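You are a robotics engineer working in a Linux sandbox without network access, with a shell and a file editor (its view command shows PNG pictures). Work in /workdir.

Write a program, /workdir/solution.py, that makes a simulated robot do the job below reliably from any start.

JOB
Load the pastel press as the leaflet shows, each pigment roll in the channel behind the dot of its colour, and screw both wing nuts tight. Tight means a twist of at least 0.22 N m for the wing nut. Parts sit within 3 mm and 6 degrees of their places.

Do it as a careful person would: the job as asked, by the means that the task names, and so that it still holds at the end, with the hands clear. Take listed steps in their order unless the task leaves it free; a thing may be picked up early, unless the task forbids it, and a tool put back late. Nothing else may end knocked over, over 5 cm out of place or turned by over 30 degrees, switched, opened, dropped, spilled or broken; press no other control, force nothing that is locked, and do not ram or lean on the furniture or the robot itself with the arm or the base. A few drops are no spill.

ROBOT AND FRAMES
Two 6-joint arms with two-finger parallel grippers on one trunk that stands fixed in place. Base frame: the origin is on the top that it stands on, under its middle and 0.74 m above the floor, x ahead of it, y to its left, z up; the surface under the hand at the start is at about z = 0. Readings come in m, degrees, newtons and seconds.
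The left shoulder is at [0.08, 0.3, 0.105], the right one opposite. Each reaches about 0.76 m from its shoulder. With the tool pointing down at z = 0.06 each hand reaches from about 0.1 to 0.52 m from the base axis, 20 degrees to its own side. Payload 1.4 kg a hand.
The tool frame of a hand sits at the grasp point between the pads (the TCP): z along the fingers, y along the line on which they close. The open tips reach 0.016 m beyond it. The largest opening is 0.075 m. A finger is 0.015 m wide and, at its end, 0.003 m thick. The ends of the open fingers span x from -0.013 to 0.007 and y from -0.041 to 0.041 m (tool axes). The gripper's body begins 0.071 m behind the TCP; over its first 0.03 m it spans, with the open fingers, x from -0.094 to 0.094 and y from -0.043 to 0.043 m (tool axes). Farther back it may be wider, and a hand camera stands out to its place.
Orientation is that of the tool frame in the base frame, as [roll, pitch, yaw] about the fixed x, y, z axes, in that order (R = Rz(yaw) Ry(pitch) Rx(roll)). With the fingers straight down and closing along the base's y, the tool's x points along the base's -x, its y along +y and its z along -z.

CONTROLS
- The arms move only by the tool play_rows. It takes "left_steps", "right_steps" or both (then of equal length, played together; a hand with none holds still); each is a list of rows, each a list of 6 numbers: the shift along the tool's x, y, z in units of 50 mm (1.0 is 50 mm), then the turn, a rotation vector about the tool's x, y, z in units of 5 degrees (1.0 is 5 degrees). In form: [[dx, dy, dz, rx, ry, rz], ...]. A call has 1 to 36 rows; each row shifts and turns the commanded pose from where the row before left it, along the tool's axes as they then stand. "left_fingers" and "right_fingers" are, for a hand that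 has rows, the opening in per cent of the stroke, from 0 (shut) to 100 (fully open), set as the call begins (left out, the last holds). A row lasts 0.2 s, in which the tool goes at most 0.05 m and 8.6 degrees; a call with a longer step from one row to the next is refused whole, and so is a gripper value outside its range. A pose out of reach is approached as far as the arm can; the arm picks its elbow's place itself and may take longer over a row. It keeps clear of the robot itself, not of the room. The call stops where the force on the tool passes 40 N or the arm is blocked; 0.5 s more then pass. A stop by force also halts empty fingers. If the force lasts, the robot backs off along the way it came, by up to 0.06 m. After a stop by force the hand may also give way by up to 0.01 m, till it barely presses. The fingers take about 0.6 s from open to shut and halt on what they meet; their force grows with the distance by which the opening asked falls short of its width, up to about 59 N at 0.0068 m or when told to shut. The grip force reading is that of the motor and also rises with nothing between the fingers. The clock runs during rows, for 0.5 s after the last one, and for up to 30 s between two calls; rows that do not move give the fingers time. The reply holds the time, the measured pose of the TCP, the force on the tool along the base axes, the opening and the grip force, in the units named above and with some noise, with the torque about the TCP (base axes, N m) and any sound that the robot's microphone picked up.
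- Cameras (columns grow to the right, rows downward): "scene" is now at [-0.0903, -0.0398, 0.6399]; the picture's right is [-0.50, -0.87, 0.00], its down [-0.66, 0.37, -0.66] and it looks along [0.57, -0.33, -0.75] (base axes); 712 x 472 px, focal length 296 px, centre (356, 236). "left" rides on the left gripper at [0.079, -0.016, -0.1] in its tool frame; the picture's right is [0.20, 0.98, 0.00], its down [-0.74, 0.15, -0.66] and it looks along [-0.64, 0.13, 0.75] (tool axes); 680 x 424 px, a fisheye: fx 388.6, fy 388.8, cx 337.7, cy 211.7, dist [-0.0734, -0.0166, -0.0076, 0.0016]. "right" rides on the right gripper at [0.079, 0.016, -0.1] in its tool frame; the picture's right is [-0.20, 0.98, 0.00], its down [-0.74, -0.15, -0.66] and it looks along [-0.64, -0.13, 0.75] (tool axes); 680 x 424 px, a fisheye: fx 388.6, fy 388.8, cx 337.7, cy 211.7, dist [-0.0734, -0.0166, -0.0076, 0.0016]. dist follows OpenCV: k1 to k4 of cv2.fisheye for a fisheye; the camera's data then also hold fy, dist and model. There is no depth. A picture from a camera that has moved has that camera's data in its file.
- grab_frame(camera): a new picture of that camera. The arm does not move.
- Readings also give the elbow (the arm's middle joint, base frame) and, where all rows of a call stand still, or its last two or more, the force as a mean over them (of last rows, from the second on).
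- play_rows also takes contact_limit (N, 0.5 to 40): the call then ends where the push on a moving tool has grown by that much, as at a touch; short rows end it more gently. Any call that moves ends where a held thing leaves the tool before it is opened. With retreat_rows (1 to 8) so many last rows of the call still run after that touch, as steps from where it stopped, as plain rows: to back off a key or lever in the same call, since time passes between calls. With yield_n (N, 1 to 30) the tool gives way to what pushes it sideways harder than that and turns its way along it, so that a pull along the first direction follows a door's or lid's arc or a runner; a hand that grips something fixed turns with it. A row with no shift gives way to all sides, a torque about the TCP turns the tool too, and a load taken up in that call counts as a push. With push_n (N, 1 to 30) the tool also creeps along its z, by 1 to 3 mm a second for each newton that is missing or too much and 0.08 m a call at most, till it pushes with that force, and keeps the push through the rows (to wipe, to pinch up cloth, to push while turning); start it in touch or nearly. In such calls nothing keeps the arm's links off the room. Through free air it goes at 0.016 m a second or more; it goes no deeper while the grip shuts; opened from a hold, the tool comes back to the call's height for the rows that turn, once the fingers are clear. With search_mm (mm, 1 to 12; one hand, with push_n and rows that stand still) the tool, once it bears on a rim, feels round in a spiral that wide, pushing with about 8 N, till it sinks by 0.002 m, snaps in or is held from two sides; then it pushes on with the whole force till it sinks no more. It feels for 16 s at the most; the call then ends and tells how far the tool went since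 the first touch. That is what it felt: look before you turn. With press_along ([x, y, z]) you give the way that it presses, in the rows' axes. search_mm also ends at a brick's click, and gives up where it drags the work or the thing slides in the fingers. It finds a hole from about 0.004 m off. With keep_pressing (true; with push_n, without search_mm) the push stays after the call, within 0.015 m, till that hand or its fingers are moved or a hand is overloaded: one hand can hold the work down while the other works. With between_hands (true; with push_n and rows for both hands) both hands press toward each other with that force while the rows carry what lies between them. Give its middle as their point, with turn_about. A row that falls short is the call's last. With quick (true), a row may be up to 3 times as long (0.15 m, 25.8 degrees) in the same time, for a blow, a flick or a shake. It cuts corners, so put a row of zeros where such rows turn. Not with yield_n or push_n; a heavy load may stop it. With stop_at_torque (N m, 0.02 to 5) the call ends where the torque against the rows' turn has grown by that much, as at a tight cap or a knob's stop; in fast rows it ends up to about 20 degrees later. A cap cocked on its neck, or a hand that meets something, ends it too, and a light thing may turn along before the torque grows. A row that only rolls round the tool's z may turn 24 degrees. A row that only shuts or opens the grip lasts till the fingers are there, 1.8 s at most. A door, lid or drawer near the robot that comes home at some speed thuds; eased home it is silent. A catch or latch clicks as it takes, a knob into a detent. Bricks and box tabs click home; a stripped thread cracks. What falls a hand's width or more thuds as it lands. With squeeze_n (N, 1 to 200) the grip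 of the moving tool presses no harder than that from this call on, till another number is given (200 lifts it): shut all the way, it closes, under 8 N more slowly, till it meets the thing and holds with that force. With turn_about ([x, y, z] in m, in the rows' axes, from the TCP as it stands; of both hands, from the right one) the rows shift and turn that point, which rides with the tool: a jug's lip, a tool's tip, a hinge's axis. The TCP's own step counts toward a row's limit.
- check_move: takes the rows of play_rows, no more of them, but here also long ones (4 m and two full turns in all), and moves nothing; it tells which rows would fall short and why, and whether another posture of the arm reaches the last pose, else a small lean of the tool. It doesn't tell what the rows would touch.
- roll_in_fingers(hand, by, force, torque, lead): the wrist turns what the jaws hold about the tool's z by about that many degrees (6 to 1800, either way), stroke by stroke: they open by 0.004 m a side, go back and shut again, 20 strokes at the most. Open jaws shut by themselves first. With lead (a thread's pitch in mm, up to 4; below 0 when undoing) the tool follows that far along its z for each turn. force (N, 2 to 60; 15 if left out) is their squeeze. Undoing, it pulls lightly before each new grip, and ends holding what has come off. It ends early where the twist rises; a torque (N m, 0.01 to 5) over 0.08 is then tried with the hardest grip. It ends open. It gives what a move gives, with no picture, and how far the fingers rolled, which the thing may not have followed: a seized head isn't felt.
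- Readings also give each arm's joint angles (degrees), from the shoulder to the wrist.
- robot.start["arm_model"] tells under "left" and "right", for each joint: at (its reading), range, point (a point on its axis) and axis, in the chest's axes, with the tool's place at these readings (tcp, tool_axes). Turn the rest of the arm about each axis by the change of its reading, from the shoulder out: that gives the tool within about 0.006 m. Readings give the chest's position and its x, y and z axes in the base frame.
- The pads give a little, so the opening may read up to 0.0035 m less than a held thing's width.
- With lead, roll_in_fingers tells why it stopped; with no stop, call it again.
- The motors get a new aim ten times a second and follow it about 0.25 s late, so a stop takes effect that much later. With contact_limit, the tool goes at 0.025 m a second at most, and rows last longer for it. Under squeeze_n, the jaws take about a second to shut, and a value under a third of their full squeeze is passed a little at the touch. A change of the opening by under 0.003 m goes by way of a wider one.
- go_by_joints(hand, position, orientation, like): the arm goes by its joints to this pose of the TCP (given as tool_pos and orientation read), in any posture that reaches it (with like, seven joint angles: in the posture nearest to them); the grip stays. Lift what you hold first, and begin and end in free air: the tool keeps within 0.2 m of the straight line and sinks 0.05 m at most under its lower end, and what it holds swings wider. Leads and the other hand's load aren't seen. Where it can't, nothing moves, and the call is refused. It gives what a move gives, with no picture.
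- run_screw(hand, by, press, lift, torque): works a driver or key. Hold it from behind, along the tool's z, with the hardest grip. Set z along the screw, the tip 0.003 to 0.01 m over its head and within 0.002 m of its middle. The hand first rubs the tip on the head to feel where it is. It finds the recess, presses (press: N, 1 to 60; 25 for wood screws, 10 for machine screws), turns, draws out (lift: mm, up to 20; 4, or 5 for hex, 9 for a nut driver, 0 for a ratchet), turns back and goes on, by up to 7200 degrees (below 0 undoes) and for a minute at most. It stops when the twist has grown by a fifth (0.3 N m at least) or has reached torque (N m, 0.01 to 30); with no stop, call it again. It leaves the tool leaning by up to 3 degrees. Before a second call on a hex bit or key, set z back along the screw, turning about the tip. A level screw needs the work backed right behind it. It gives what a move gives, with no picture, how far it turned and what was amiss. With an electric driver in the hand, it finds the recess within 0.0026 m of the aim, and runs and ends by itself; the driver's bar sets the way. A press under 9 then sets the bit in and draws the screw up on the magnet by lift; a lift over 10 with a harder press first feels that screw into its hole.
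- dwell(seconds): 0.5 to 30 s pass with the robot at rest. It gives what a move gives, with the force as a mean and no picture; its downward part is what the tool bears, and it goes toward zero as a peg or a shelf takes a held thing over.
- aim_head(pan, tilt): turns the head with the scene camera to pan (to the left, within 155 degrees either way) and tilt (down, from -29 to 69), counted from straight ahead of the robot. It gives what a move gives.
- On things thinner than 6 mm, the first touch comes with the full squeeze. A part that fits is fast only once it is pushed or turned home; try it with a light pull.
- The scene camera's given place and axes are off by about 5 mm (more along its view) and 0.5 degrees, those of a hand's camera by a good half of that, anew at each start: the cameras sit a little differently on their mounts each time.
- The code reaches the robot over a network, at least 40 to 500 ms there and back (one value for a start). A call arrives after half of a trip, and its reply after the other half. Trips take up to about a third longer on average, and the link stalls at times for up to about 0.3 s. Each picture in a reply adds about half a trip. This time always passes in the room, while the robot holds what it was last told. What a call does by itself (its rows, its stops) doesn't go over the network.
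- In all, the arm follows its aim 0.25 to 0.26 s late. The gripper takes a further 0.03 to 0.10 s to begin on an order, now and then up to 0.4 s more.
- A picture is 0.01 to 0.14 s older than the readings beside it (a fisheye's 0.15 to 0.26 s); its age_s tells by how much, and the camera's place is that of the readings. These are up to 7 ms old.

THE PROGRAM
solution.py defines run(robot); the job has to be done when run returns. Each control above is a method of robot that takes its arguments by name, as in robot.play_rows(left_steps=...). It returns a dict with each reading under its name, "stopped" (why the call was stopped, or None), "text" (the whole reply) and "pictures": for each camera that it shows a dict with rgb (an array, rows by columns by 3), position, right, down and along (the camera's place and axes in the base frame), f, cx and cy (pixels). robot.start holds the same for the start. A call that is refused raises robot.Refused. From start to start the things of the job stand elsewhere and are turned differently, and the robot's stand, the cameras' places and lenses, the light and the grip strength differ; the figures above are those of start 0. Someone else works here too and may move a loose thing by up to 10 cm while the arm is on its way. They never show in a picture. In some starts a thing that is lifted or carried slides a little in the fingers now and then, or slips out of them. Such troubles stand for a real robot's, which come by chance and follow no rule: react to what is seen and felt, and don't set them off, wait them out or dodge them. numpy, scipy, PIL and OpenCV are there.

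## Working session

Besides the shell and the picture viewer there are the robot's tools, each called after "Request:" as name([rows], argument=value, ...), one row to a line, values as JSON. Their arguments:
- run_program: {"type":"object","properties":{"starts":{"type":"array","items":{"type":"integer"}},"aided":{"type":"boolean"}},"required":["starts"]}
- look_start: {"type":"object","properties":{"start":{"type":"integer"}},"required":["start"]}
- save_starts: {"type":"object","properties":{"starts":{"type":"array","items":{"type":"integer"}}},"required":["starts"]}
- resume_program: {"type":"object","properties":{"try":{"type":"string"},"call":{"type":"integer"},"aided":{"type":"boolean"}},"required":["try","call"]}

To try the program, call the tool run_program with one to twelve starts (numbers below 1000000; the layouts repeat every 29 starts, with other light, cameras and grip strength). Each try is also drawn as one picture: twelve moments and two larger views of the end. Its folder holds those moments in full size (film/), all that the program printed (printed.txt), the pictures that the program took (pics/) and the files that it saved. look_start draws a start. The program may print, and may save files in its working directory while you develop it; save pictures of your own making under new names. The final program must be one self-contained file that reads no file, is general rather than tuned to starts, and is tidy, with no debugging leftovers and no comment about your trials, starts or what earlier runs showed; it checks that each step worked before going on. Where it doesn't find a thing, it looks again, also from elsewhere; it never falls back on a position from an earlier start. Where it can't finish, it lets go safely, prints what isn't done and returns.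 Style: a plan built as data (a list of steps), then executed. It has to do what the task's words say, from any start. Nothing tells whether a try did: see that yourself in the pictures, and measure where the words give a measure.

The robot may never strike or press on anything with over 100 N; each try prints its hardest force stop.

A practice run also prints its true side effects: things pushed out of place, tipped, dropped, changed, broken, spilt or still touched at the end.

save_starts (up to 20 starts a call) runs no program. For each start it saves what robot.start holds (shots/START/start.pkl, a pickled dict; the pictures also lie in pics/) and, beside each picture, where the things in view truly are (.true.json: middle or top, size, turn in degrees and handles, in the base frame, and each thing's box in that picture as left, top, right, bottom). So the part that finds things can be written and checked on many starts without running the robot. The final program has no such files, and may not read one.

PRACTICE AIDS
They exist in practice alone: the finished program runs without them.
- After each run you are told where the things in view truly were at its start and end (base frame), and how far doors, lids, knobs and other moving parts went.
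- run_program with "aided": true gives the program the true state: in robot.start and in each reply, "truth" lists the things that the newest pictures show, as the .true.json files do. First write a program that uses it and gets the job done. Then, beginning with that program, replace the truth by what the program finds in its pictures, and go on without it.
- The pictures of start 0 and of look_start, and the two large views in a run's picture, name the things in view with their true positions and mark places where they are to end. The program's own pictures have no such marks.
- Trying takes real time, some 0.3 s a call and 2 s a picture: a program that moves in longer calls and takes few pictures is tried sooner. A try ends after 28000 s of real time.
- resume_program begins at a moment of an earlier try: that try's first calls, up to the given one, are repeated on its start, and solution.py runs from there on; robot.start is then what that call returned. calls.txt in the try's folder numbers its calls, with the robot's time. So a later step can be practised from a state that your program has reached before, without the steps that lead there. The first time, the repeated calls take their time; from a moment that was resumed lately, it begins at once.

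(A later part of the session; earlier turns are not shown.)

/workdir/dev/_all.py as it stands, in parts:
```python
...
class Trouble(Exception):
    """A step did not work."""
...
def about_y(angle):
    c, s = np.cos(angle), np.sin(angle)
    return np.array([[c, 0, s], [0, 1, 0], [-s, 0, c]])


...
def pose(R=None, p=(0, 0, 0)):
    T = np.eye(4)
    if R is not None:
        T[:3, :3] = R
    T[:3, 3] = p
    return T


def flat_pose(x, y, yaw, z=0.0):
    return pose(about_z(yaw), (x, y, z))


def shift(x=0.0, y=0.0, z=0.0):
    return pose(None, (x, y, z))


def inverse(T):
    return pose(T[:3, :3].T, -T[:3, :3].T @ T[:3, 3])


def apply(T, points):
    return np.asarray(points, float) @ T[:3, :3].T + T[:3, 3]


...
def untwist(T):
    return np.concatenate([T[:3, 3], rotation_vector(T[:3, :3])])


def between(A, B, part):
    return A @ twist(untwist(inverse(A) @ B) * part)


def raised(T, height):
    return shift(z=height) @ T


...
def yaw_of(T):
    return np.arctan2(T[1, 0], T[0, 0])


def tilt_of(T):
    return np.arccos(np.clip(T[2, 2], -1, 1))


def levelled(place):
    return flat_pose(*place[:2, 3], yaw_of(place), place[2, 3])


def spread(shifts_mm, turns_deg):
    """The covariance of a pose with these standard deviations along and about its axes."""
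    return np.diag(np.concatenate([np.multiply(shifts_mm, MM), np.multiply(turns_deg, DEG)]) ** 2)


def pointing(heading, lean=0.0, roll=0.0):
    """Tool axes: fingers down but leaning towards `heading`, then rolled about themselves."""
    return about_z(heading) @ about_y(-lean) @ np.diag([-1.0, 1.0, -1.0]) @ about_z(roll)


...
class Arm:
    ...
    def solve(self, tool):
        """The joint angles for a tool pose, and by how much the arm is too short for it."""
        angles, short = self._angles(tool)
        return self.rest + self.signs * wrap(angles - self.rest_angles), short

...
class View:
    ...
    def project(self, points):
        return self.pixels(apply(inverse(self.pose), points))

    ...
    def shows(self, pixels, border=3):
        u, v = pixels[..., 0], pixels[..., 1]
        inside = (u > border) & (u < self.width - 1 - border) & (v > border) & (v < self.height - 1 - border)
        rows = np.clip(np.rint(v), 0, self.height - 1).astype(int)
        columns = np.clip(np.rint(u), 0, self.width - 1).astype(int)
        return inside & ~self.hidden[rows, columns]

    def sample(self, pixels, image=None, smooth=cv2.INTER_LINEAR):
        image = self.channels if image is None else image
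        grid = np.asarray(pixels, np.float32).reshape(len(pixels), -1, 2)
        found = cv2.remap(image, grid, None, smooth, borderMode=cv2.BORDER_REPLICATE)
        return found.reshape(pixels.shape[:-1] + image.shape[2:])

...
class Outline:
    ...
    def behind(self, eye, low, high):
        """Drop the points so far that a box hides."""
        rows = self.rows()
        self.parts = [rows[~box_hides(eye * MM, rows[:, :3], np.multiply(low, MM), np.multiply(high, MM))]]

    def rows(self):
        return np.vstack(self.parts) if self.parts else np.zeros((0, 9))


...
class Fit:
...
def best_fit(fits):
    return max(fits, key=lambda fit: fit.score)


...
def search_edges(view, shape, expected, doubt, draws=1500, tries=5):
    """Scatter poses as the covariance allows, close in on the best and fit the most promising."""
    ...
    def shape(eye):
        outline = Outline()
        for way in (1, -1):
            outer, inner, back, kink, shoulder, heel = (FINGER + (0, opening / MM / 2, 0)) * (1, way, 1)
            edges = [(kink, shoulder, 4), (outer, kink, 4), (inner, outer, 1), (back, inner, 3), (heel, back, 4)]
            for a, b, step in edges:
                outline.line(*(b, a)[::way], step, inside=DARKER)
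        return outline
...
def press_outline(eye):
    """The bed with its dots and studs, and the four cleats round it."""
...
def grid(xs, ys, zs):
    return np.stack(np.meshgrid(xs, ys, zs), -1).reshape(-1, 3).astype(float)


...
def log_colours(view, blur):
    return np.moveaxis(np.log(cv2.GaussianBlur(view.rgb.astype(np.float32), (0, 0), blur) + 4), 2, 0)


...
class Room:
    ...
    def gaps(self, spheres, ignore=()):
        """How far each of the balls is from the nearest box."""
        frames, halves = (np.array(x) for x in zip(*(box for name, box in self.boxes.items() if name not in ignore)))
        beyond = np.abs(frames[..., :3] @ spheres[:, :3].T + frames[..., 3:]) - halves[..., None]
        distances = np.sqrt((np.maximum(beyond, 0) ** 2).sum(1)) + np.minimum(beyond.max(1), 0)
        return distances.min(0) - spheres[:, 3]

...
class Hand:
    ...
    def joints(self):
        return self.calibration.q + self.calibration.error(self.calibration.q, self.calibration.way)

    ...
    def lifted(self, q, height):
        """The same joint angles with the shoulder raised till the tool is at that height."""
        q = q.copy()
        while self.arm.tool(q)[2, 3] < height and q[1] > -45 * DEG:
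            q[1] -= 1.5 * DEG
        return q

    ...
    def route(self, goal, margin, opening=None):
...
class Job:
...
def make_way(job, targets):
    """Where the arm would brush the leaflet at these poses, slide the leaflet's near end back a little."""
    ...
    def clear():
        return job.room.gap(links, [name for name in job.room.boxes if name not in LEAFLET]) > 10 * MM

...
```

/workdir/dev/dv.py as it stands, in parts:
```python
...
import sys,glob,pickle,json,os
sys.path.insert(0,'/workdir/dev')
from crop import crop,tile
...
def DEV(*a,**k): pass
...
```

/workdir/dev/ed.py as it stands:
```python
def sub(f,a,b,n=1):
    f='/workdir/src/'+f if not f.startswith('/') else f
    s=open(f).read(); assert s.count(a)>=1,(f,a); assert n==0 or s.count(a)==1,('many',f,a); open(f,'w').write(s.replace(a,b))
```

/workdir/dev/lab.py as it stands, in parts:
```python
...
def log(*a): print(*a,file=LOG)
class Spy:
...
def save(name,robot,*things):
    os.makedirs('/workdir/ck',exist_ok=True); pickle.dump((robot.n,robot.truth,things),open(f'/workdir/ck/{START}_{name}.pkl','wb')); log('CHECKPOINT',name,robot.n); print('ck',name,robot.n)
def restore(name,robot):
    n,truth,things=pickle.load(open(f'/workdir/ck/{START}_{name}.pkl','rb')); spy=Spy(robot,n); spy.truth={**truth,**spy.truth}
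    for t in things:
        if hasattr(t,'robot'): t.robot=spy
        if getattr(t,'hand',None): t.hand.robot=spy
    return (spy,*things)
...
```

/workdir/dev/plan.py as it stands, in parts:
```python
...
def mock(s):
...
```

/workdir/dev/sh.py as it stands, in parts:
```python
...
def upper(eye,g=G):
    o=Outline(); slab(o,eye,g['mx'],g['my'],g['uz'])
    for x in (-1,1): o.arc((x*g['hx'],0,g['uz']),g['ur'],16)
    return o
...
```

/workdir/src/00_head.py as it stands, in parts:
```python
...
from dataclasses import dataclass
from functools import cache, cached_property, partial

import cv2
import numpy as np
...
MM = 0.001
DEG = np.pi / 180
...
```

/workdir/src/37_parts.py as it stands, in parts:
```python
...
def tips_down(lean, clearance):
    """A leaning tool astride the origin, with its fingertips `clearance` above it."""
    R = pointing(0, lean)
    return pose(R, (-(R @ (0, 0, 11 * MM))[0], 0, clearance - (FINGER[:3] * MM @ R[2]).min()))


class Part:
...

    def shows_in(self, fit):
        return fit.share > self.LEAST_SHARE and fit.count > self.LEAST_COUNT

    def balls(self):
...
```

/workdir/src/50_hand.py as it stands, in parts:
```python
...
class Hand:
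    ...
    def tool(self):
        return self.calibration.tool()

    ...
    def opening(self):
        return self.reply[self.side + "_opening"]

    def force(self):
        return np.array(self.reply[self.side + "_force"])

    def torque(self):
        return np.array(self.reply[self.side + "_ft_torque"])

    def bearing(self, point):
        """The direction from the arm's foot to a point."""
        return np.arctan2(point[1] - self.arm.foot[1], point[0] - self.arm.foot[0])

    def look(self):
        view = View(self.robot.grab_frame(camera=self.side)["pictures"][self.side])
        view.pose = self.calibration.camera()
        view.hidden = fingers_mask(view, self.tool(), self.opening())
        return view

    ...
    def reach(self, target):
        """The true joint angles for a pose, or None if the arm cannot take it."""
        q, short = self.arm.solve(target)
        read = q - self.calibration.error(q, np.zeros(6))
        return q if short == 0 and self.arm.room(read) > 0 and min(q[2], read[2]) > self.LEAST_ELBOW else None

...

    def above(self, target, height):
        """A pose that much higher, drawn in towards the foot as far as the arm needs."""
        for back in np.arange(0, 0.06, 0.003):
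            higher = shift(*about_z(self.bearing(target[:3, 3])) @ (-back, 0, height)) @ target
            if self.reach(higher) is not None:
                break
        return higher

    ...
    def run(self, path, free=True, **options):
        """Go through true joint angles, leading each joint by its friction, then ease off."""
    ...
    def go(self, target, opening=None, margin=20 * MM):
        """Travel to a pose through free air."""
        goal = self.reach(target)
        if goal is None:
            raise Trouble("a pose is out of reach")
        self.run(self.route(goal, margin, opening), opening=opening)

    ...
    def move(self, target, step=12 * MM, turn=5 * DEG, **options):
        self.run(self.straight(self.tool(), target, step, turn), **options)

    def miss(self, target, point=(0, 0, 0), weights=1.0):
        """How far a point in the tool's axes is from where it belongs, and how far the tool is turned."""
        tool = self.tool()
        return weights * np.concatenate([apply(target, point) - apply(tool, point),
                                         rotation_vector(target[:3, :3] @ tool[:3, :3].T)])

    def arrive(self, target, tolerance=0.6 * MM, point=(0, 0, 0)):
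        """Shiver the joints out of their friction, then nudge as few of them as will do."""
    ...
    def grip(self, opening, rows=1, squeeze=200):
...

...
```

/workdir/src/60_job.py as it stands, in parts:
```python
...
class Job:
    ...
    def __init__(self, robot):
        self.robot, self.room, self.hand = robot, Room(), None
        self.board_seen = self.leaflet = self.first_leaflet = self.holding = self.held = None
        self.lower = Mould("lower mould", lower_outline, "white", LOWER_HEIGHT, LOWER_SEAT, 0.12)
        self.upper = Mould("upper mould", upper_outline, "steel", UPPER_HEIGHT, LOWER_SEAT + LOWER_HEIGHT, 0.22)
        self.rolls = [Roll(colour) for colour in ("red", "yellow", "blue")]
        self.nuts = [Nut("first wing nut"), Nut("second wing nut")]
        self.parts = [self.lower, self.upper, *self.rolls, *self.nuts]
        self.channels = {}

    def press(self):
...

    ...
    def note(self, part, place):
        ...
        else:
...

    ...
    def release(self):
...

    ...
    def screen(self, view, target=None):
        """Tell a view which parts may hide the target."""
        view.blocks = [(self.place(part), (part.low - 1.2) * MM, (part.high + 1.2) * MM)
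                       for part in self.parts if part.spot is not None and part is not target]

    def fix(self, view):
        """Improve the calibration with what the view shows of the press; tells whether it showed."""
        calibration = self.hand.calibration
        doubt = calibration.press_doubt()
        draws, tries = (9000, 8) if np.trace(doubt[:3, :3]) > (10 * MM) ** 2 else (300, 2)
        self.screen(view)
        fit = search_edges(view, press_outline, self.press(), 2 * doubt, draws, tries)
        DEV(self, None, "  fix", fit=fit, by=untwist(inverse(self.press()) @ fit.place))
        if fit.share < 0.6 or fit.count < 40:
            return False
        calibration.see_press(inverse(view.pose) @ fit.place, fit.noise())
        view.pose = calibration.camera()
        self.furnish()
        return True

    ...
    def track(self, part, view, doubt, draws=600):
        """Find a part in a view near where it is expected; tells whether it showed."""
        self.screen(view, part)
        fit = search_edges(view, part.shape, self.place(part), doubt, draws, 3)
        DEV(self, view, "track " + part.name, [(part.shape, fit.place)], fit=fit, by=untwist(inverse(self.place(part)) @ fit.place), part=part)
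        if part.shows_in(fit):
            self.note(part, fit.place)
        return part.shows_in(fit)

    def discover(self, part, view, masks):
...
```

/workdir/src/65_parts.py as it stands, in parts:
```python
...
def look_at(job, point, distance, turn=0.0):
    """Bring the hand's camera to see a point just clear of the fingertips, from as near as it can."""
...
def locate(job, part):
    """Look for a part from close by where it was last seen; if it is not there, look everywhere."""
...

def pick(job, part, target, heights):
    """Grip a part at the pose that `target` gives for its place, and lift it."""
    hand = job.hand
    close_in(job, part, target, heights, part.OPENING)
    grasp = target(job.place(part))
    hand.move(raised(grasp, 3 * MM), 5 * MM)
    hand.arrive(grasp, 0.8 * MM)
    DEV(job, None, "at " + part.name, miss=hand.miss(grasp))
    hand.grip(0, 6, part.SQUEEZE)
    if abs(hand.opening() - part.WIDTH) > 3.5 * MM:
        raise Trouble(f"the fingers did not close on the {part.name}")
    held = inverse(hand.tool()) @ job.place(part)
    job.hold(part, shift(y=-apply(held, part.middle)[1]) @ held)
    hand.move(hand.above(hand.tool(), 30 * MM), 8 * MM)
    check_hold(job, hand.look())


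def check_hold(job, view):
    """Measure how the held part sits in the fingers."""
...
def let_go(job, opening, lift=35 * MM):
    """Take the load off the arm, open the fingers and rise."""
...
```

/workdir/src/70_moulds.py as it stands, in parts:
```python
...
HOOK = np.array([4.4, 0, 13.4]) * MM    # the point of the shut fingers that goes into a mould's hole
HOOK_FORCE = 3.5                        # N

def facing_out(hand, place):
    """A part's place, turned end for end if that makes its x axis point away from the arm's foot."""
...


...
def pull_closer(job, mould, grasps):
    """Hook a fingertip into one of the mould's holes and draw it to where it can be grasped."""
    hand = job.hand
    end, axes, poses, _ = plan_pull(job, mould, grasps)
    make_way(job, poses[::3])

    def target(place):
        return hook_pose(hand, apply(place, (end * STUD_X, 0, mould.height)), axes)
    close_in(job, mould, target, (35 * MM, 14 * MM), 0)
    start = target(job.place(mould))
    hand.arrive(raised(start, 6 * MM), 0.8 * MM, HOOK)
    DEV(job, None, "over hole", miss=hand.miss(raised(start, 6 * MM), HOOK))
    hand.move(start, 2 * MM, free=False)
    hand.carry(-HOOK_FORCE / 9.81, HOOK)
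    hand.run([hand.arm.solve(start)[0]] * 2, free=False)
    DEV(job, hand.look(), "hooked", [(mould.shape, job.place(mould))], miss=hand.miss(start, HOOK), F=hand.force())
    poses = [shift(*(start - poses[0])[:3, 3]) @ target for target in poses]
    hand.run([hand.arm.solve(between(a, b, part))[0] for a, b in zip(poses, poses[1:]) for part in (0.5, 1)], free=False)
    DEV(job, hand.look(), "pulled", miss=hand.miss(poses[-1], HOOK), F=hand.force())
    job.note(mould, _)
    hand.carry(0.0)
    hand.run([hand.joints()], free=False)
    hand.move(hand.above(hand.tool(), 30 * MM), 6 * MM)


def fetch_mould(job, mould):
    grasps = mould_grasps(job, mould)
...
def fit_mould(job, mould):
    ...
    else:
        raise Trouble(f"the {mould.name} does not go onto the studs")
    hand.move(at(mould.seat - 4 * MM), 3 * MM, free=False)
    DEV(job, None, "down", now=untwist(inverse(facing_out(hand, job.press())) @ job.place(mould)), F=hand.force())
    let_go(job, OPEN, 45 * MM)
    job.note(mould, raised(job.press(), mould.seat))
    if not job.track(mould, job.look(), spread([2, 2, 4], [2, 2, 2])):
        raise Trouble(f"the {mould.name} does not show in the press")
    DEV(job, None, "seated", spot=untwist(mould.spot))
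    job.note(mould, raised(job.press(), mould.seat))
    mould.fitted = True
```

```bash
cd /workdir; python3 - <<'E'
import sys; sys.path.insert(0,'/workdir/dev')
from ed import sub
sub('50_hand.py','''    def above(self, target, height):''','''    def grasp_gap(self, target, opening, ignore=()):
        """The same, but the fingertips, which have to come close to things, need a quarter of the room."""
        q = self.reach(target)
        if q is None:
            return -1.0
        body = self.body(q, opening)
        tips = np.linalg.norm(body[:, :3] - target[:3, 3], axis=1) < opening / 2 + 15 * MM
        return float((self.room.gaps(body, ignore) * (1 + 3 * tips)).min())

    def above(self, target, height):''')
sub('60_job.py','''        """Tell a view which parts may hide the target."""
        view.blocks = [(self.place(part), (part.low - 1.2) * MM, (part.high + 1.2) * MM)
                       for part in self.parts if part.spot is not None and part is not target]
''','''        """Tell a view which parts may hide the target, which is a part or else the press."""
        targets = [target] if target else self.fitted_moulds()
        view.blocks = [(self.place(part), (part.low - 1.2) * MM, (part.high + 1.2) * MM)
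                       for part in self.parts if part.spot is not None and part not in targets]

    def fitted_moulds(self):
        return [mould for mould in (self.lower, self.upper) if mould.fitted]

    def loaded_outline(self, eye):
        """The press with the moulds that are in it."""
        outline = press_outline(eye)
        for mould in self.fitted_moulds():
            seat = mould.seat * UP
            outline.behind(eye, mould.low + seat / MM - 1.2, mould.high + seat / MM + 1.2)
            outline.parts.append(mould.shape(eye - seat / MM).rows() + np.pad(seat, (0, 6)))
        return outline
''')
sub('60_job.py','fit = search_edges(view, press_outline, self.press(), 2 * doubt, draws, tries)','fit = search_edges(view, self.loaded_outline, self.press(), 2 * doubt, draws, tries)')
sub('60_job.py','if fit.share < 0.6 or fit.count < 40:','if fit.share < 0.55 or fit.count < 40:')
sub('60_job.py','self.holding = self.held = None','self.holding = self.held = self.taken_at = None')
sub('60_job.py','''        if part.shows_in(fit):
            self.note(part, fit.place)
        return part.shows_in(fit)
''','''        shows = part.shows_in(fit, part is self.holding or part.fitted)
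        if shows:
            self.note(part, fit.place)
        return shows
''')
sub('37_parts.py','''    def shows_in(self, fit):
        return fit.share > self.LEAST_SHARE and fit.count > self.LEAST_COUNT
''','''    def shows_in(self, fit, hemmed_in=False):
        """Whether a fit is good enough; less is asked where fingers or a mould cover much of the part."""
        return fit.share > (0.3 if hemmed_in else self.LEAST_SHARE) and fit.count > self.LEAST_COUNT
''')
sub('65_parts.py','''    held = inverse(hand.tool()) @ job.place(part)
''','''    held, job.taken_at = inverse(hand.tool()) @ job.place(part), inverse(job.press()) @ hand.tool()
''')
sub('65_parts.py','''def pick(job, part, target, heights):''','''def clearest_grasp(job, part, grasps):
    """Of some tool poses in a part's axes, taken from either side, the one with most room: (merit, pose)."""
    hand, options = job.hand, []
    for rank, grasp in enumerate(grasps):
        for turned in (grasp, flat_pose(0, 0, np.pi) @ grasp):
            target = job.place(part) @ turned
            room = min(hand.grasp_gap(pose, part.OPENING, (part.name,)) for pose in (raised(target, 2 * MM), hand.above(target, 40 * MM)))
            twisted = abs(hand.arm.solve(target)[0][5])
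            options.append((min(room, 12 * MM) - (0.3 * rank + twisted) * MM, len(options), turned))
    return max(options)[::2]


def pick(job, part, target, heights):''')
sub('70_moulds.py','''    poses = [shift(*(start - poses[0])[:3, 3]) @ target for target in poses]
    hand.run([hand.arm.solve(between(a, b, part))[0] for a, b in zip(poses, poses[1:]) for part in (0.5, 1)], free=False)
    DEV(job, hand.look(), "pulled", miss=hand.miss(poses[-1], HOOK), F=hand.force())
    job.note(mould, _)
''','''    poses = [shift(*(start - poses[0])[:3, 3]) @ target for target in poses]
    for first in range(0, len(poses) - 1, 3):
        stage = poses[first:first + 4]
        hand.run([hand.arm.solve(between(a, b, part))[0] for a, b in zip(stage, stage[1:]) for part in (0.5, 1)], free=False)
        DEV(job, None, "pulling", miss=hand.miss(stage[-1], HOOK), F=hand.force())
        if hand.miss(stage[-1], HOOK)[2] > 11 * MM:
            break
    DEV(job, hand.look(), "pulled")
    job.note(mould, between(job.place(mould), goal, min(1, (first + 3) / (len(poses) - 1))))
''')
sub('70_moulds.py','end, axes, poses, _ = plan_pull','end, axes, poses, goal = plan_pull')
sub('70_moulds.py','HOOK_FORCE = 3.5 ','HOOK_FORCE = 4.5 ')
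sub('70_moulds.py','''    DEV(job, None, "seated", spot=untwist(mould.spot))
''','''    DEV(job, None, "seated", spot=untwist(mould.spot))
    if np.abs(apply(mould.spot, grid((-STUD_X, STUD_X), 0, 0))[:, 2] - mould.seat).max() > 3 * MM:
        raise Trouble(f"the {mould.name} has not gone all the way down")
''')
E
cat > src/75_rolls.py <<'E'
# --------------------------------------------------------------------------------------- rolls

ROLL_GRASPS = [pose(pointing(0, lean * DEG)) @ shift(z=-14 * MM) for lean in (15, 5, 25, -5, 35, -15, 45)]


def read_dots(job):
    """Tell from the dots on the bed which channel takes which colour."""
    channels = np.array([-1, 0, 1]) * CHANNEL_PITCH
    for turn in np.array([0, 25, -25]) * DEG:
        view = look_at(job, apply(job.press(), (0, DOT_Y, BED_TOP)), 0.22, turn)
        if view is None:
            continue
        pixels = view.project(apply(job.press(), grid(channels, DOT_Y, BED_TOP)))
        red, green, blue = (view.sample(pixels, image).ravel() for image in log_colours(view, 1.5))
        tints = {"red": red - green, "yellow": green - blue, "blue": blue - red}
        job.channels = {colour: channels[tint.argmax()] for colour, tint in tints.items()}
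        DEV(job, None, "dots", **tints)
        if view.shows(pixels).all() and len(set(job.channels.values())) == 3 and all(
                tint.max() - np.median(tint) > 0.15 for tint in tints.values()):
            return
    raise Trouble("the dots on the bed do not show")


def channel_of(job, roll):
    """Where a roll belongs."""
    return facing_out(job.hand, job.press() @ shift(job.channels[roll.colour], 0, job.upper.seat))


def lies_in_channel(job, roll):
    ends = apply(inverse(channel_of(job, roll)) @ job.place(roll), grid(0, (-0.02, 0.02), 0))
    DEV(job, None, "in channel", off=ends / MM)
    return np.abs(np.abs(ends) - (0, 0.02, 0)).max() < 3.5 * MM


def lay_roll(job):
    """Of the rolls still to go, take the one with most room round it and lay it in its channel."""
    hand, waiting = job.hand, [roll for roll in job.rolls if not roll.fitted]
    for roll in waiting:
        if roll.spot is None:
            locate(job, roll)
    roll = max(waiting, key=lambda roll: clearest_grasp(job, roll, ROLL_GRASPS)[0])
    locate(job, roll)
    if not lies_in_channel(job, roll):
        merit, grasp = clearest_grasp(job, roll, ROLL_GRASPS)
        DEV(job, None, "grasp " + roll.name, merit=merit / MM, lean=180 - tilt_of(grasp) / DEG)
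        pick(job, roll, lambda place: place @ grasp, (35 * MM, 15 * MM))
        set_in_channel(job, roll)
    job.note(roll, channel_of(job, roll))
    roll.fitted = True


def set_in_channel(job, roll):
    hand = job.hand

    def at(height, spin):
        return raised(channel_of(job, roll), height) @ pose(about_y(spin)) @ inverse(job.held)

    def merit(spin):
        room = min(hand.grasp_gap(at(height, spin), OPEN, (roll.name,)) for height in (12 * MM, 50 * MM))
        return min(room, 12 * MM) - 8 * MM * abs(tilt_of(at(0, spin)) - 160 * DEG) * (1 if at(0, spin)[:2, 2] @ channel_of(job, roll)[:2, 0] > 0 else 9)
    spin = max(np.arange(0, 360, 5) * DEG, key=merit)
    DEV(job, None, "spin", merit=merit(spin) / MM, lean=180 - tilt_of(at(0, spin)) / DEG)
    hand.go(at(50 * MM, spin), margin=15 * MM)
    check_hold(job, job.look())
    hand.move(at(16 * MM, spin), 8 * MM)
    check_hold(job, job.look())
    hand.arrive(at(9 * MM, spin), 0.7 * MM, job.held[:3, 3])
    hand.move(at(-4 * MM, spin), 2 * MM, free=False)
    DEV(job, None, "roll down", miss=hand.miss(at(0, spin), job.held[:3, 3]))
    let_go(job, 60 * MM)
    job.note(roll, channel_of(job, roll))
    view = job.look()
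    job.screen(view, roll)
    if not job.track(roll, view, spread([3, 3, 3], [4, 0.01, 4])) or not lies_in_channel(job, roll):
        raise Trouble(f"the {roll.name} does not lie in its channel")


E
cat > src/80_nuts.py <<'E'
# ---------------------------------------------------------------------------------------- nuts

NUT_SEAT = LOWER_SEAT + LOWER_HEIGHT + UPPER_HEIGHT
PITCH = 1.25 * MM
OVER_WINGS = 28 * MM          # the fingertips pass over the wings this much higher than they grip
ROUND_WINGS = 55 * MM         # and clear them at this opening
WRIST = 10.0                  # N m that the wrist gives for each radian by which it trails
SNUG, TIGHT = 0.35, 0.6       # N m: what a grip on the wings' ends can give, and what is aimed at


def on_stud(job, end, heading, height):
    """The place of a level nut on the axis of the stud at one end of the press."""
    return flat_pose(*apply(job.press(), (end * STUD_X, 0, 0))[:2], heading, height)


def turning_ranges(job, nut, end, heights):
    """For each lean, the widest run of headings over which the hand can work a nut: (lean, lowest, highest)."""
    hand, ranges = job.hand, []
    headings = hand.bearing(on_stud(job, end, 0, 0)[:3, 3]) + np.arange(-95, 96, 5) * DEG
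    for lean in np.arange(15, 56, 5) * DEG:
        grasp, first = tips_down(lean, 3 * MM), None
        for heading in headings:
            if all(hand.grasp_gap(on_stud(job, end, heading, height) @ grasp, ROUND_WINGS, (nut.name, ("stud", end))) > 6 * MM
                   for height in heights):
                first = heading if first is None else first
                ranges.append((lean, first, heading))
            else:
                first = None
    widest = {lean: (lean, low, high) for lean, low, high in sorted(ranges, key=lambda run: run[2] - run[1])}
    return sorted(widest.values(), key=lambda run: abs(run[0] - 30 * DEG) - min(run[2] - run[1], 160 * DEG))


def see_on_stud(job, nut, end):
    """Measure how a nut on a stud is turned and how high it sits."""
    view, before = job.look(), job.place(nut)
    job.screen(view, nut)
    places = [on_stud(job, end, yaw_of(before) + turn, before[2, 3]) for turn in np.arange(4) * np.pi / 4]
    fit = best_fit(search_edges(view, nut_outline, place, spread([1.2, 1.2, 1.5], [0.5, 0.5, 20]), 300, 2) for place in places)
    DEV(job, view, "on stud", [(nut_outline, fit.place)], fit=fit, now=untwist(inverse(levelled(before)) @ fit.place), z=fit.place[2, 3] / MM)
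    if not nut.shows_in(fit):
        raise Trouble(f"the {nut.name} does not show on its stud")
    job.note(nut, on_stud(job, end, yaw_of(fit.place), fit.place[2, 3]))


def start_nut(job, nut, end):
    """Fetch a nut, set it on a stud and give it its first turn."""
    hand = job.hand
    locate(job, nut)
    ranges = turning_ranges(job, nut, end, (STUD_TOP - 8 * MM, STUD_TOP + 15 * MM))
    if not ranges:
        raise Trouble("the stud is out of the arm's reach")
    options = [(*clearest_grasp(job, nut, [tips_down(lean, 2 * MM)]), low, high) for lean, low, high in ranges]
    merit, grasp, low, high = max(options, key=lambda option: min(option[0], 5 * MM))
    DEV(job, None, "nut plan", merit=merit / MM, lean=180 - tilt_of(grasp) / DEG, span=(high - low) / DEG)
    job.note(nut, job.place(nut) @ flat_pose(0, 0, np.pi * (grasp[0, 2] < 0)))
    grasp = flat_pose(0, 0, np.pi * (grasp[0, 2] < 0)) @ grasp
    pick(job, nut, lambda place: levelled(place) @ grasp, (45 * MM, 22 * MM))

    def at(heading, height, aside=(0, 0)):
        return on_stud(job, end, heading, STUD_TOP + height) @ shift(*aside) @ inverse(job.held)
    hand.go(hand.above(at(high, 0), 25 * MM), margin=15 * MM)
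    check_hold(job, job.look())
    hand.move(at(high, 8 * MM), 5 * MM)
    for aside in np.array([(0, 0), (0, 0), (1.5, 0), (-1.5, 0), (0, 1.5), (0, -1.5), (3, 0), (-3, 0)]) * MM:
        check_hold(job, job.look())
        hand.arrive(at(high, 3 * MM, aside), 0.5 * MM, job.held[:3, 3])
        hand.move(at(high, -10 * MM, aside), 1.5 * MM, free=False)
        DEV(job, None, "nut down", now=untwist(inverse(on_stud(job, end, high, STUD_TOP)) @ job.place(nut)), F=hand.force())
        if job.place(nut)[2, 3] < STUD_TOP - 2.5 * MM:
            break
        hand.move(at(high, 8 * MM), 3 * MM, free=False)
    else:
        raise Trouble(f"the {nut.name} does not go onto its stud")
    path = [hand.arm.solve(at(heading, -10 * MM))[0] for heading in np.arange(high, low - DEG, -5 * DEG)]
    job.release()
    nut.fitted = True
    hand.run(path, free=False)
    job.note(nut, on_stud(job, end, low, STUD_TOP - 4.5 * MM))
    let_go(job, ROUND_WINGS, OVER_WINGS)


def stroke(job, nut, end, lean, low, high):
    """Grip a nut afresh and turn it on; gives the twist that it took, and whether it was held by the hub."""
    hand, place, grasp = job.hand, job.place(nut), tips_down(lean, 3 * MM)
    for first in np.arange(high, low + 9 * DEG, -3 * DEG):
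        ahead = (yaw_of(place) - first + 15 * DEG) % np.pi - 15 * DEG
        by_hub = ahead < 55 * DEG
        if by_hub or abs(ahead - np.pi / 2) < 15 * DEG:
            break
    else:
        raise Trouble(f"the hand cannot get a grip on the {nut.name}")

    def at(heading, rise=0.0):
        return on_stud(job, end, heading, max(place[2, 3], NUT_SEAT) + rise) @ grasp
    hand.go(hand.above(at(first), OVER_WINGS), ROUND_WINGS, 8 * MM)
    hand.move(at(first), 6 * MM, free=False)
    hand.grip(0, 4)
    heading, twist_now = first, 0.0
    while heading > low + DEG and twist_now < (TIGHT if by_hub else SNUG):
        headings = np.linspace(heading, max(low, heading - (6 if twist_now > 0.2 else 18) * DEG), 4)[1:]
        hand.run([hand.arm.solve(at(heading))[0] for heading in headings], free=False)
        heading, twist_now = headings[-1], -WRIST * hand.miss(at(headings[-1]))[5]
        DEV(job, None, "   turn", left=(heading - low) / DEG, twist=twist_now, T=hand.torque()[2], opening=hand.opening() / MM)
    turned = first - heading
    job.note(nut, on_stud(job, end, heading + (min(max(ahead, 0), 21 * DEG) if by_hub else np.pi / 2), place[2, 3] - PITCH * turned / (2 * np.pi)))
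    DEV(job, None, "stroke", ahead=ahead / DEG, turned=turned / DEG, twist=twist_now)
    let_go(job, ROUND_WINGS, OVER_WINGS)
    return twist_now, by_hub


def tighten(job, nut, end):
    """Turn a nut on, stroke by stroke, till it is down and tight."""
    ranges, snug = turning_ranges(job, nut, end, (NUT_SEAT + 2 * MM, STUD_TOP + 10 * MM)), 0
    DEV(job, None, "ranges", ranges=np.array([(lean, high - low) for lean, low, high in ranges]) / DEG)
    for _ in range(60):
        see_on_stud(job, nut, end)
        twist_now, by_hub = stroke(job, nut, end, *ranges[0])
        snug += twist_now > SNUG
        if twist_now > TIGHT or snug > 2:
            see_on_stud(job, nut, end)
            if job.place(nut)[2, 3] > NUT_SEAT + 2.5 * MM:
                raise Trouble(f"the {nut.name} binds before it is down")
            return
    raise Trouble(f"the {nut.name} does not come tight")


def fit_nut(job, nut, far):
    """Screw a nut tight on the stud that is farther from the arm, or on the nearer one."""
    end = int(np.sign(np.cos(yaw_of(job.press()) - job.hand.bearing(job.press()[:3, 3])))) * (1 if far else -1)
    if not nut.fitted:
        start_nut(job, nut, end)
    tighten(job, nut, end)


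E
cat > /tmp/p.py <<'E'
import sys; sys.path.insert(0,'/workdir/dev')
from lab import *
from plan import mock
dv.DEV=lambda *a,**k:None
for s in range(29):
    job=mock(s); line=f'{s:2d}'
    for m in (job.lower,job.upper): job.note(m,raised(job.press(),m.seat))
    for r in job.rolls:
        if r.spot is not None: m,g=clearest_grasp(job,r,ROLL_GRASPS); line+=f' {r.colour[0]}{m/MM:.0f}/{180-tilt_of(g)/DEG:.0f}'
    far=int(np.sign(np.cos(yaw_of(job.press()) - job.hand.bearing(job.press()[:3, 3]))))
    for k,(nut,end) in enumerate([(job.nuts[0],far),(job.nuts[1],-far),(job.nuts[0],far)]):
        R=turning_ranges(job,nut,end,(NUT_SEAT+2*MM,STUD_TOP+10*MM)); b=job.hand.bearing(on_stud(job,end,0,0)[:3,3])
        line+=' | '+' '.join(f'{l/DEG:.0f}:{(lo-b)/DEG:.0f}..{(hi-b)/DEG:.0f}'+(f'({clearest_grasp(job,nut,[tips_down(l,2*MM)])[0]/MM:.0f})' if k<2 and nut.spot is not None else '') for l,lo,hi in R[:2])
        job.note(nut,on_stud(job,end,0,NUT_SEAT))
    print(line,flush=True)
E
time python3 /tmp/p.py
```

```text
 0 r11/15 y11/15 b11/15 | 40:-65..65(7) 35:-60..60(11) | 30:-85..85(12) 25:-90..90(12) | 35:-60..60 30:-55..55
 1 r11/15 y11/15 b10/15 | 30:-80..80(10) 25:-85..85(10) | 30:-95..95(10) 25:-95..95(11) | 30:-80..80 25:-85..85
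 2 r11/15 y11/15 b10/15 | 30:-80..80(12) 25:-85..85(12) | 30:-95..95(10) 25:-95..95(11) | 30:-80..80 25:-85..85
 3 r11/15 y11/15 b11/15 | 30:-80..80(11) 25:-80..80(11) | 30:-95..95(10) 25:-95..95(10) | 30:-80..80 25:-80..80
 4 r11/15 y11/15 b10/15 | 30:-80..80(10) 25:-85..85(10) | 30:-95..95(10) 25:-95..95(11) | 30:-80..80 25:-85..85
 5 r11/15 y11/15 b10/15 | 40:-80..40(11) 30:-80..30(11) | 30:-95..95(11) 25:-95..95(11) | 30:-80..30 35:-80..35
 6 r11/15 y11/15 b11/15 | 30:-80..80(11) 25:-80..80(11) | 30:-95..95(11) 25:-95..95(11) | 30:-80..80 25:-80..80
 7 r11/15 y11/15 b10/15 | 30:-80..80(10) 25:-85..85(10) | 30:-95..95(10) 25:-95..95(11) | 30:-80..80 25:-85..85
 8 r11/15 y11/15 b10/15 | 30:-80..80(10) 25:-85..85(10) | 30:-95..95(10) 25:-95..95(11) | 30:-80..80 25:-85..85
 9 r11/15 y11/15 b11/15 | 40:-25..25(12) 45:-35..5(11) | 30:-75..75(11) 35:-75..75(11) | 50:-45..-5 45:-35..-5
10 r11/15 y11/15 b11/15 | 30:-80..80(11) 25:-80..80(11) | 30:-95..95(10) 25:-95..95(10) | 30:-80..80 25:-80..80
11 r11/15 y11/15 b11/15 | 40:-25..25(11) 45:-35..5(11) | 30:-75..75(11) 35:-75..75(11) | 50:-45..-5 45:-35..-5
12 r11/5 y11/15 b11/15 | 30:-80..80(11) 25:-80..80(11) | 30:-95..95(11) 25:-95..95(11) | 30:-80..80 25:-80..80
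13 r10/35 y11/15 b11/15 | 40:-65..65(11) 35:-60..60(11) | 30:-90..90(11) 25:-90..90(11) | 35:-60..60 30:-55..55
14 r11/15 y11/15 b11/15 | 40:-65..45(11) 35:-60..40(11) | 30:-85..85(10) 25:-90..90(10) | 35:-60..40 30:-55..35
15 r-20/15 y11/15 b-6/45 | 45:-20..-10(10) 50:-10..5(-2) | 25:-90..75(10) 30:-85..70(10) | 50:-10..5 55:-5..10
16 r11/15 y11/15 b11/15 | 40:-70..70(11) 35:-65..65(11) | 30:-90..90(12) 25:-95..95(12) | 35:-65..65 30:-60..60
17 r11/15 y11/15 b10/15 | 25:-85..45(10) 30:-80..45(10) | 30:-95..95(12) 25:-95..95(12) | 25:-85..45 30:-80..45
18 r11/15 y11/15 b11/15 | 40:-65..65(11) 35:-60..60(11) | 30:-85..85(10) 25:-90..90(10) | 35:-60..60 30:-55..55
19 r11/15 y11/15 b11/15 | 40:-70..70(11) 35:-65..65(11) | 30:-90..90(11) 25:-95..95(11) | 35:-65..65 30:-60..60
20 r11/15 y11/15 b11/15 | 20:-80..80(11) 25:-80..75(11) | 30:-95..95(10) 25:-95..95(10) | 20:-80..80 25:-80..75
21 r11/15 y11/15 b10/15 | 30:-80..80(10) 25:-85..85(10) | 30:-95..95(10) 25:-95..95(11) | 30:-80..80 25:-85..85
22 r11/15 y11/15 b10/15 | 40:-65..20(10) 35:-55..10(10) | 30:-95..95(10) 25:-95..95(11) | 35:-55..10 40:-20..20
23 r11/15 y11/15 b10/15 | 30:-80..80(10) 25:-85..85(10) | 30:-95..95(12) 25:-95..95(12) | 30:-80..80 25:-85..85
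24 r11/15 y11/15 b11/15 | 40:-25..25(12) 45:-35..5(11) | 30:-75..75(11) 35:-75..75(11) | 50:-45..-5 45:-35..-5
25 r11/15 y11/15 b11/15 | 40:-70..70(11) 35:-65..65(11) | 30:-90..90(11) 25:-95..95(12) | 35:-65..65 30:-60..60
26 r11/15 y11/15 b11/15 | 30:-80..80(11) 25:-80..80(11) | 30:-95..95(10) 25:-95..95(10) | 30:-80..80 25:-80..80
27 r11/15 y11/15 b11/15 | 40:-65..65(11) 35:-60..60(11) | 30:-85..85(10) 25:-90..90(10) | 35:-60..60 30:-55..55
28 r11/15 y11/15 b11/15 | 40:-70..70(11) 30:-60..65(11) | 30:-90..90(11) 25:-95..95(11) | 30:-60..65 35:-65..65
real	0m41.129s
user	0m38.792s
sys	0m0.294s
```

```bash
cd /workdir; python3 - <<'E'
import sys; sys.path.insert(0,'/workdir/dev')
from ed import sub
s=open('src/80_nuts.py').read()
a=s.index('def turning_ranges'); b=s.index('def see_on_stud')
s=s[:a]+'''def turning_ranges(job, nut, end, heights):
    """The runs of headings over which the hand can work a nut, as (lean, lowest, highest); the handiest first."""
    hand, ranges = job.hand, []
    headings = hand.bearing(on_stud(job, end, 0, 0)[:3, 3]) + np.arange(-90, 91, 5) * DEG
    for lean in np.arange(15, 61, 5) * DEG:
        def free(heading):
            targets = (on_stud(job, end, heading, height) @ tips_down(lean, 3 * MM) for height in heights)
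            return all(hand.grasp_gap(target, ROUND_WINGS, (nut.name, ("stud", end))) > 6 * MM for target in targets)
        runs = [list(run) for ok, run in groupby(headings, free) if ok]
        ranges += [(lean, run[0], run[-1]) for run in runs if len(run) > 3]
    return sorted(ranges, key=lambda run: abs(run[0] - 30 * DEG) - min(run[2] - run[1], 160 * DEG))


def best_stroke(nut_yaw, ranges):
    """The stroke that turns a nut farthest: lean, first and last heading, and how the wings stand to the first.

    Fingers that close with the wings about along them take the hub; with the wings about across
    they take the wings' ends. In between they would wedge, or turn the nut back.
    """
    options = []
    for rank, (lean, low, high) in enumerate(ranges):
        for first in np.arange(high, low + 9 * DEG, -2.5 * DEG):
            wings = (nut_yaw - first + 15 * DEG) % np.pi - 15 * DEG
            if wings < 55 * DEG or abs(wings - np.pi / 2) < 15 * DEG:
                gain = first - low + (max(0, wings - WING_PLAY) if wings < 55 * DEG else 0)
                options.append((gain - 2 * DEG * rank, lean, first, low, wings))
    if not options:
        raise Trouble("the hand cannot get a grip on a wing nut")
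    return max(options)[1:]


'''+s[b:]
a=s.index('def stroke('); b=s.index('    def at(heading, rise=0.0)')
s=s[:a]+'''def stroke(job, nut, end, ranges):
    """Grip a nut afresh and turn it on; gives the twist that it took."""
    hand, place = job.hand, job.place(nut)
    lean, first, low, wings = best_stroke(yaw_of(place), ranges)
    grasp, by_hub = tips_down(lean, 3 * MM), wings < 55 * DEG

'''+s[b:]
open('src/80_nuts.py','w').write(s)
sub('80_nuts.py','(min(max(ahead, 0), 21 * DEG) if by_hub else np.pi / 2)','(min(wings, WING_PLAY) if by_hub else wings)')
sub('80_nuts.py','ahead=ahead / DEG,','lean=lean / DEG, wings=wings / DEG,')
sub('80_nuts.py','return twist_now, by_hub','return twist_now')
sub('80_nuts.py','twist_now, by_hub = stroke(job, nut, end, *ranges[0])','twist_now = stroke(job, nut, end, ranges)')
sub('80_nuts.py','range(60)','range(100)')
sub('80_nuts.py','WRIST = 10.0 ','WING_PLAY = 21 * DEG          # with the hub between the pads, the wings meet them at this angle\nWRIST = 10.0 ')
sub('80_nuts.py','def at(heading, rise=0.0):','def at(heading):')
sub('80_nuts.py','NUT_SEAT) + rise)','NUT_SEAT))')
sub('80_nuts.py','''    if not nut.fitted:
''','''    bearing = job.hand.bearing(on_stud(job, end, 0, 0)[:3, 3])
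    make_way(job, [on_stud(job, end, bearing + turn, NUT_SEAT) @ tips_down(40 * DEG, 0) for turn in (-20 * DEG, 0, 20 * DEG)])
    if not nut.fitted:
''')
sub('00_head.py','cached_property, partial\n','cached_property, partial\nfrom itertools import groupby\n')
E
cat > src/90_plan.py <<'E'
# ---------------------------------------------------------------------------------------- plan

ATTEMPTS = 5


def recover(job):
    """After a step has failed: put back what is still in the fingers, and draw the hand clear."""
    hand, part = job.hand, job.holding
    if hand is None:
        return
    if part is not None and abs(hand.opening() - part.WIDTH) < 3.5 * MM:
        back = job.press() @ job.taken_at
        hand.move(hand.above(hand.tool(), 60 * MM), 6 * MM, free=False)
        hand.go(hand.above(back, 30 * MM), margin=15 * MM)
        hand.move(back, 4 * MM, free=False)
    elif part is not None:
        fallen = levelled(job.place(part))
        job.release()
        job.note(part, raised(fallen, BOARD_TOP - part.low[2] * MM - fallen[2, 3]))
    let_go(job, min(OPEN, max(hand.opening() + 15 * MM, ROUND_WINGS)), 45 * MM)


def park(job):
    job.hand.grip(OPEN)
    job.hand.run(job.hand.route(job.hand.lifted(job.hand.joints(), 0.22), 15 * MM))


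def plan(job):
    first, second = job.nuts
    return [
        ("find the press", find_press),
        ("find the leaflet", locate_leaflet),
        ("calibrate the hand", calibrate),
        ("read the dots", read_dots),
        ("look over the parts", survey),
        ("set the lower mould on the studs", fit_mould, job.lower),
        ("lay the first roll", lay_roll),
        ("lay the second roll", lay_roll),
        ("lay the third roll", lay_roll),
        ("set the upper mould on the studs", fit_mould, job.upper),
        ("screw the far wing nut tight", fit_nut, first, True),
        ("screw the near wing nut tight", fit_nut, second, False),
        ("try the far wing nut again", fit_nut, first, True),
        ("take the hand away", park),
    ]


def carry_out(job, name, step, *arguments):
    """Do one step, trying again after a failure; tells whether it worked."""
    for _ in range(ATTEMPTS):
        try:
            step(job, *arguments)
            return True
        except (Trouble, job.robot.Refused) as trouble:
            print(f"{name}: {trouble}")
            DEV(job, None, "TROUBLE", why=f"{name}: {trouble}")
        for _ in range(2):
            try:
                recover(job)
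                break
            except (Trouble, job.robot.Refused) as trouble:
                print(f"while drawing back: {trouble}")
                DEV(job, None, "TROUBLE", why=f"recover: {trouble}")
    return False


def run(robot):
    job = Job(robot)
    steps = plan(job)
    for index, step in enumerate(steps):
        if not carry_out(job, *step):
            print("Not done: " + "; ".join(name for name, *_ in steps[index:]))
            return
    print("The press is loaded and both wing nuts are tight.")
E
cat >> dev/lab.py <<'E'
def steps(robot,first=0,last=99,ck=None):
    if first or ck: robot,job=restore(ck or f's{first}',robot)
    else: job=Job(Spy(robot))
    t0=time.process_time()
    for i,step in enumerate(plan(job)):
        if not first<=i<=last: continue
        if i>=5: save(f's{i}',job.robot,job)
        log('STEP',i,step[0],'cpu',round(time.process_time()-t0))
        if not carry_out(job,*step): print('NOT DONE',i,step[0]); return
    if last<99: save(f's{last+1}',job.robot,job)
    print('done, cpu',round(time.process_time()-t0)); return job
E
sed -i "s/; log('CHECKPOINT',name,robot.n); print('ck',name,robot.n)/; log('CHECKPOINT',name,robot.n)/" dev/lab.py; mv dev/plan.py dev/pulls.py
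cat > solution.py <<'E'
import sys; sys.path.insert(0,'/workdir/dev')
from lab import *
@guarded
def run(robot): steps(robot)
E
python3 -c "
import sys; sys.path.insert(0,'dev')
import lab"
```

```text
(no output)
```

Request:
run_program(starts=[124], aided=true)

```text
start 124: the program ran to its end; ended at 1549 s after 649 calls; force stops 0; side effects: none; picture: runs/025_start124/film.png
truly, at the start (base frame, m): lower mould middle [0.582, -0.196, 0.019], turned 139.0 degrees; steel-backed upper mould middle [0.598, -0.443, 0.02], turned -45.0 degrees; blue pigment roll middle [0.242, -0.098, 0.026], turned 135.0 degrees; yellow pigment roll middle [0.203, -0.059, 0.026], turned 135.0 degrees; red pigment roll middle [0.281, -0.136, 0.026], turned 135.0 degrees; wing nut middle [0.351, -0.045, 0.023], turned 135.0 degrees; wing nut middle [0.291, 0.016, 0.023], turned 135.0 degrees; press bed middle [0.455, -0.252, 0.042], turned 135.0 degrees; press work board middle [0.45, -0.257, 0.011], turned 135.0 degrees; leaflet middle [0.317, -0.535, 0.133], turned 139.0 degrees
truly, at the end (base frame, m): lower mould middle [0.451, -0.256, 0.033], turned 135.0 degrees; steel-backed upper mould middle [0.451, -0.256, 0.052], turned -45.0 degrees; wing nut middle [0.403, -0.208, 0.074], turned -118.0 degrees; wing nut middle [0.499, -0.305, 0.074], turned 34.0 degrees; press bed middle [0.455, -0.252, 0.042], turned 135.0 degrees; press work board middle [0.451, -0.257, 0.011], turned 135.0 degrees; leaflet middle [0.317, -0.535, 0.133], turned 139.0 degrees
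done, cpu 48
```

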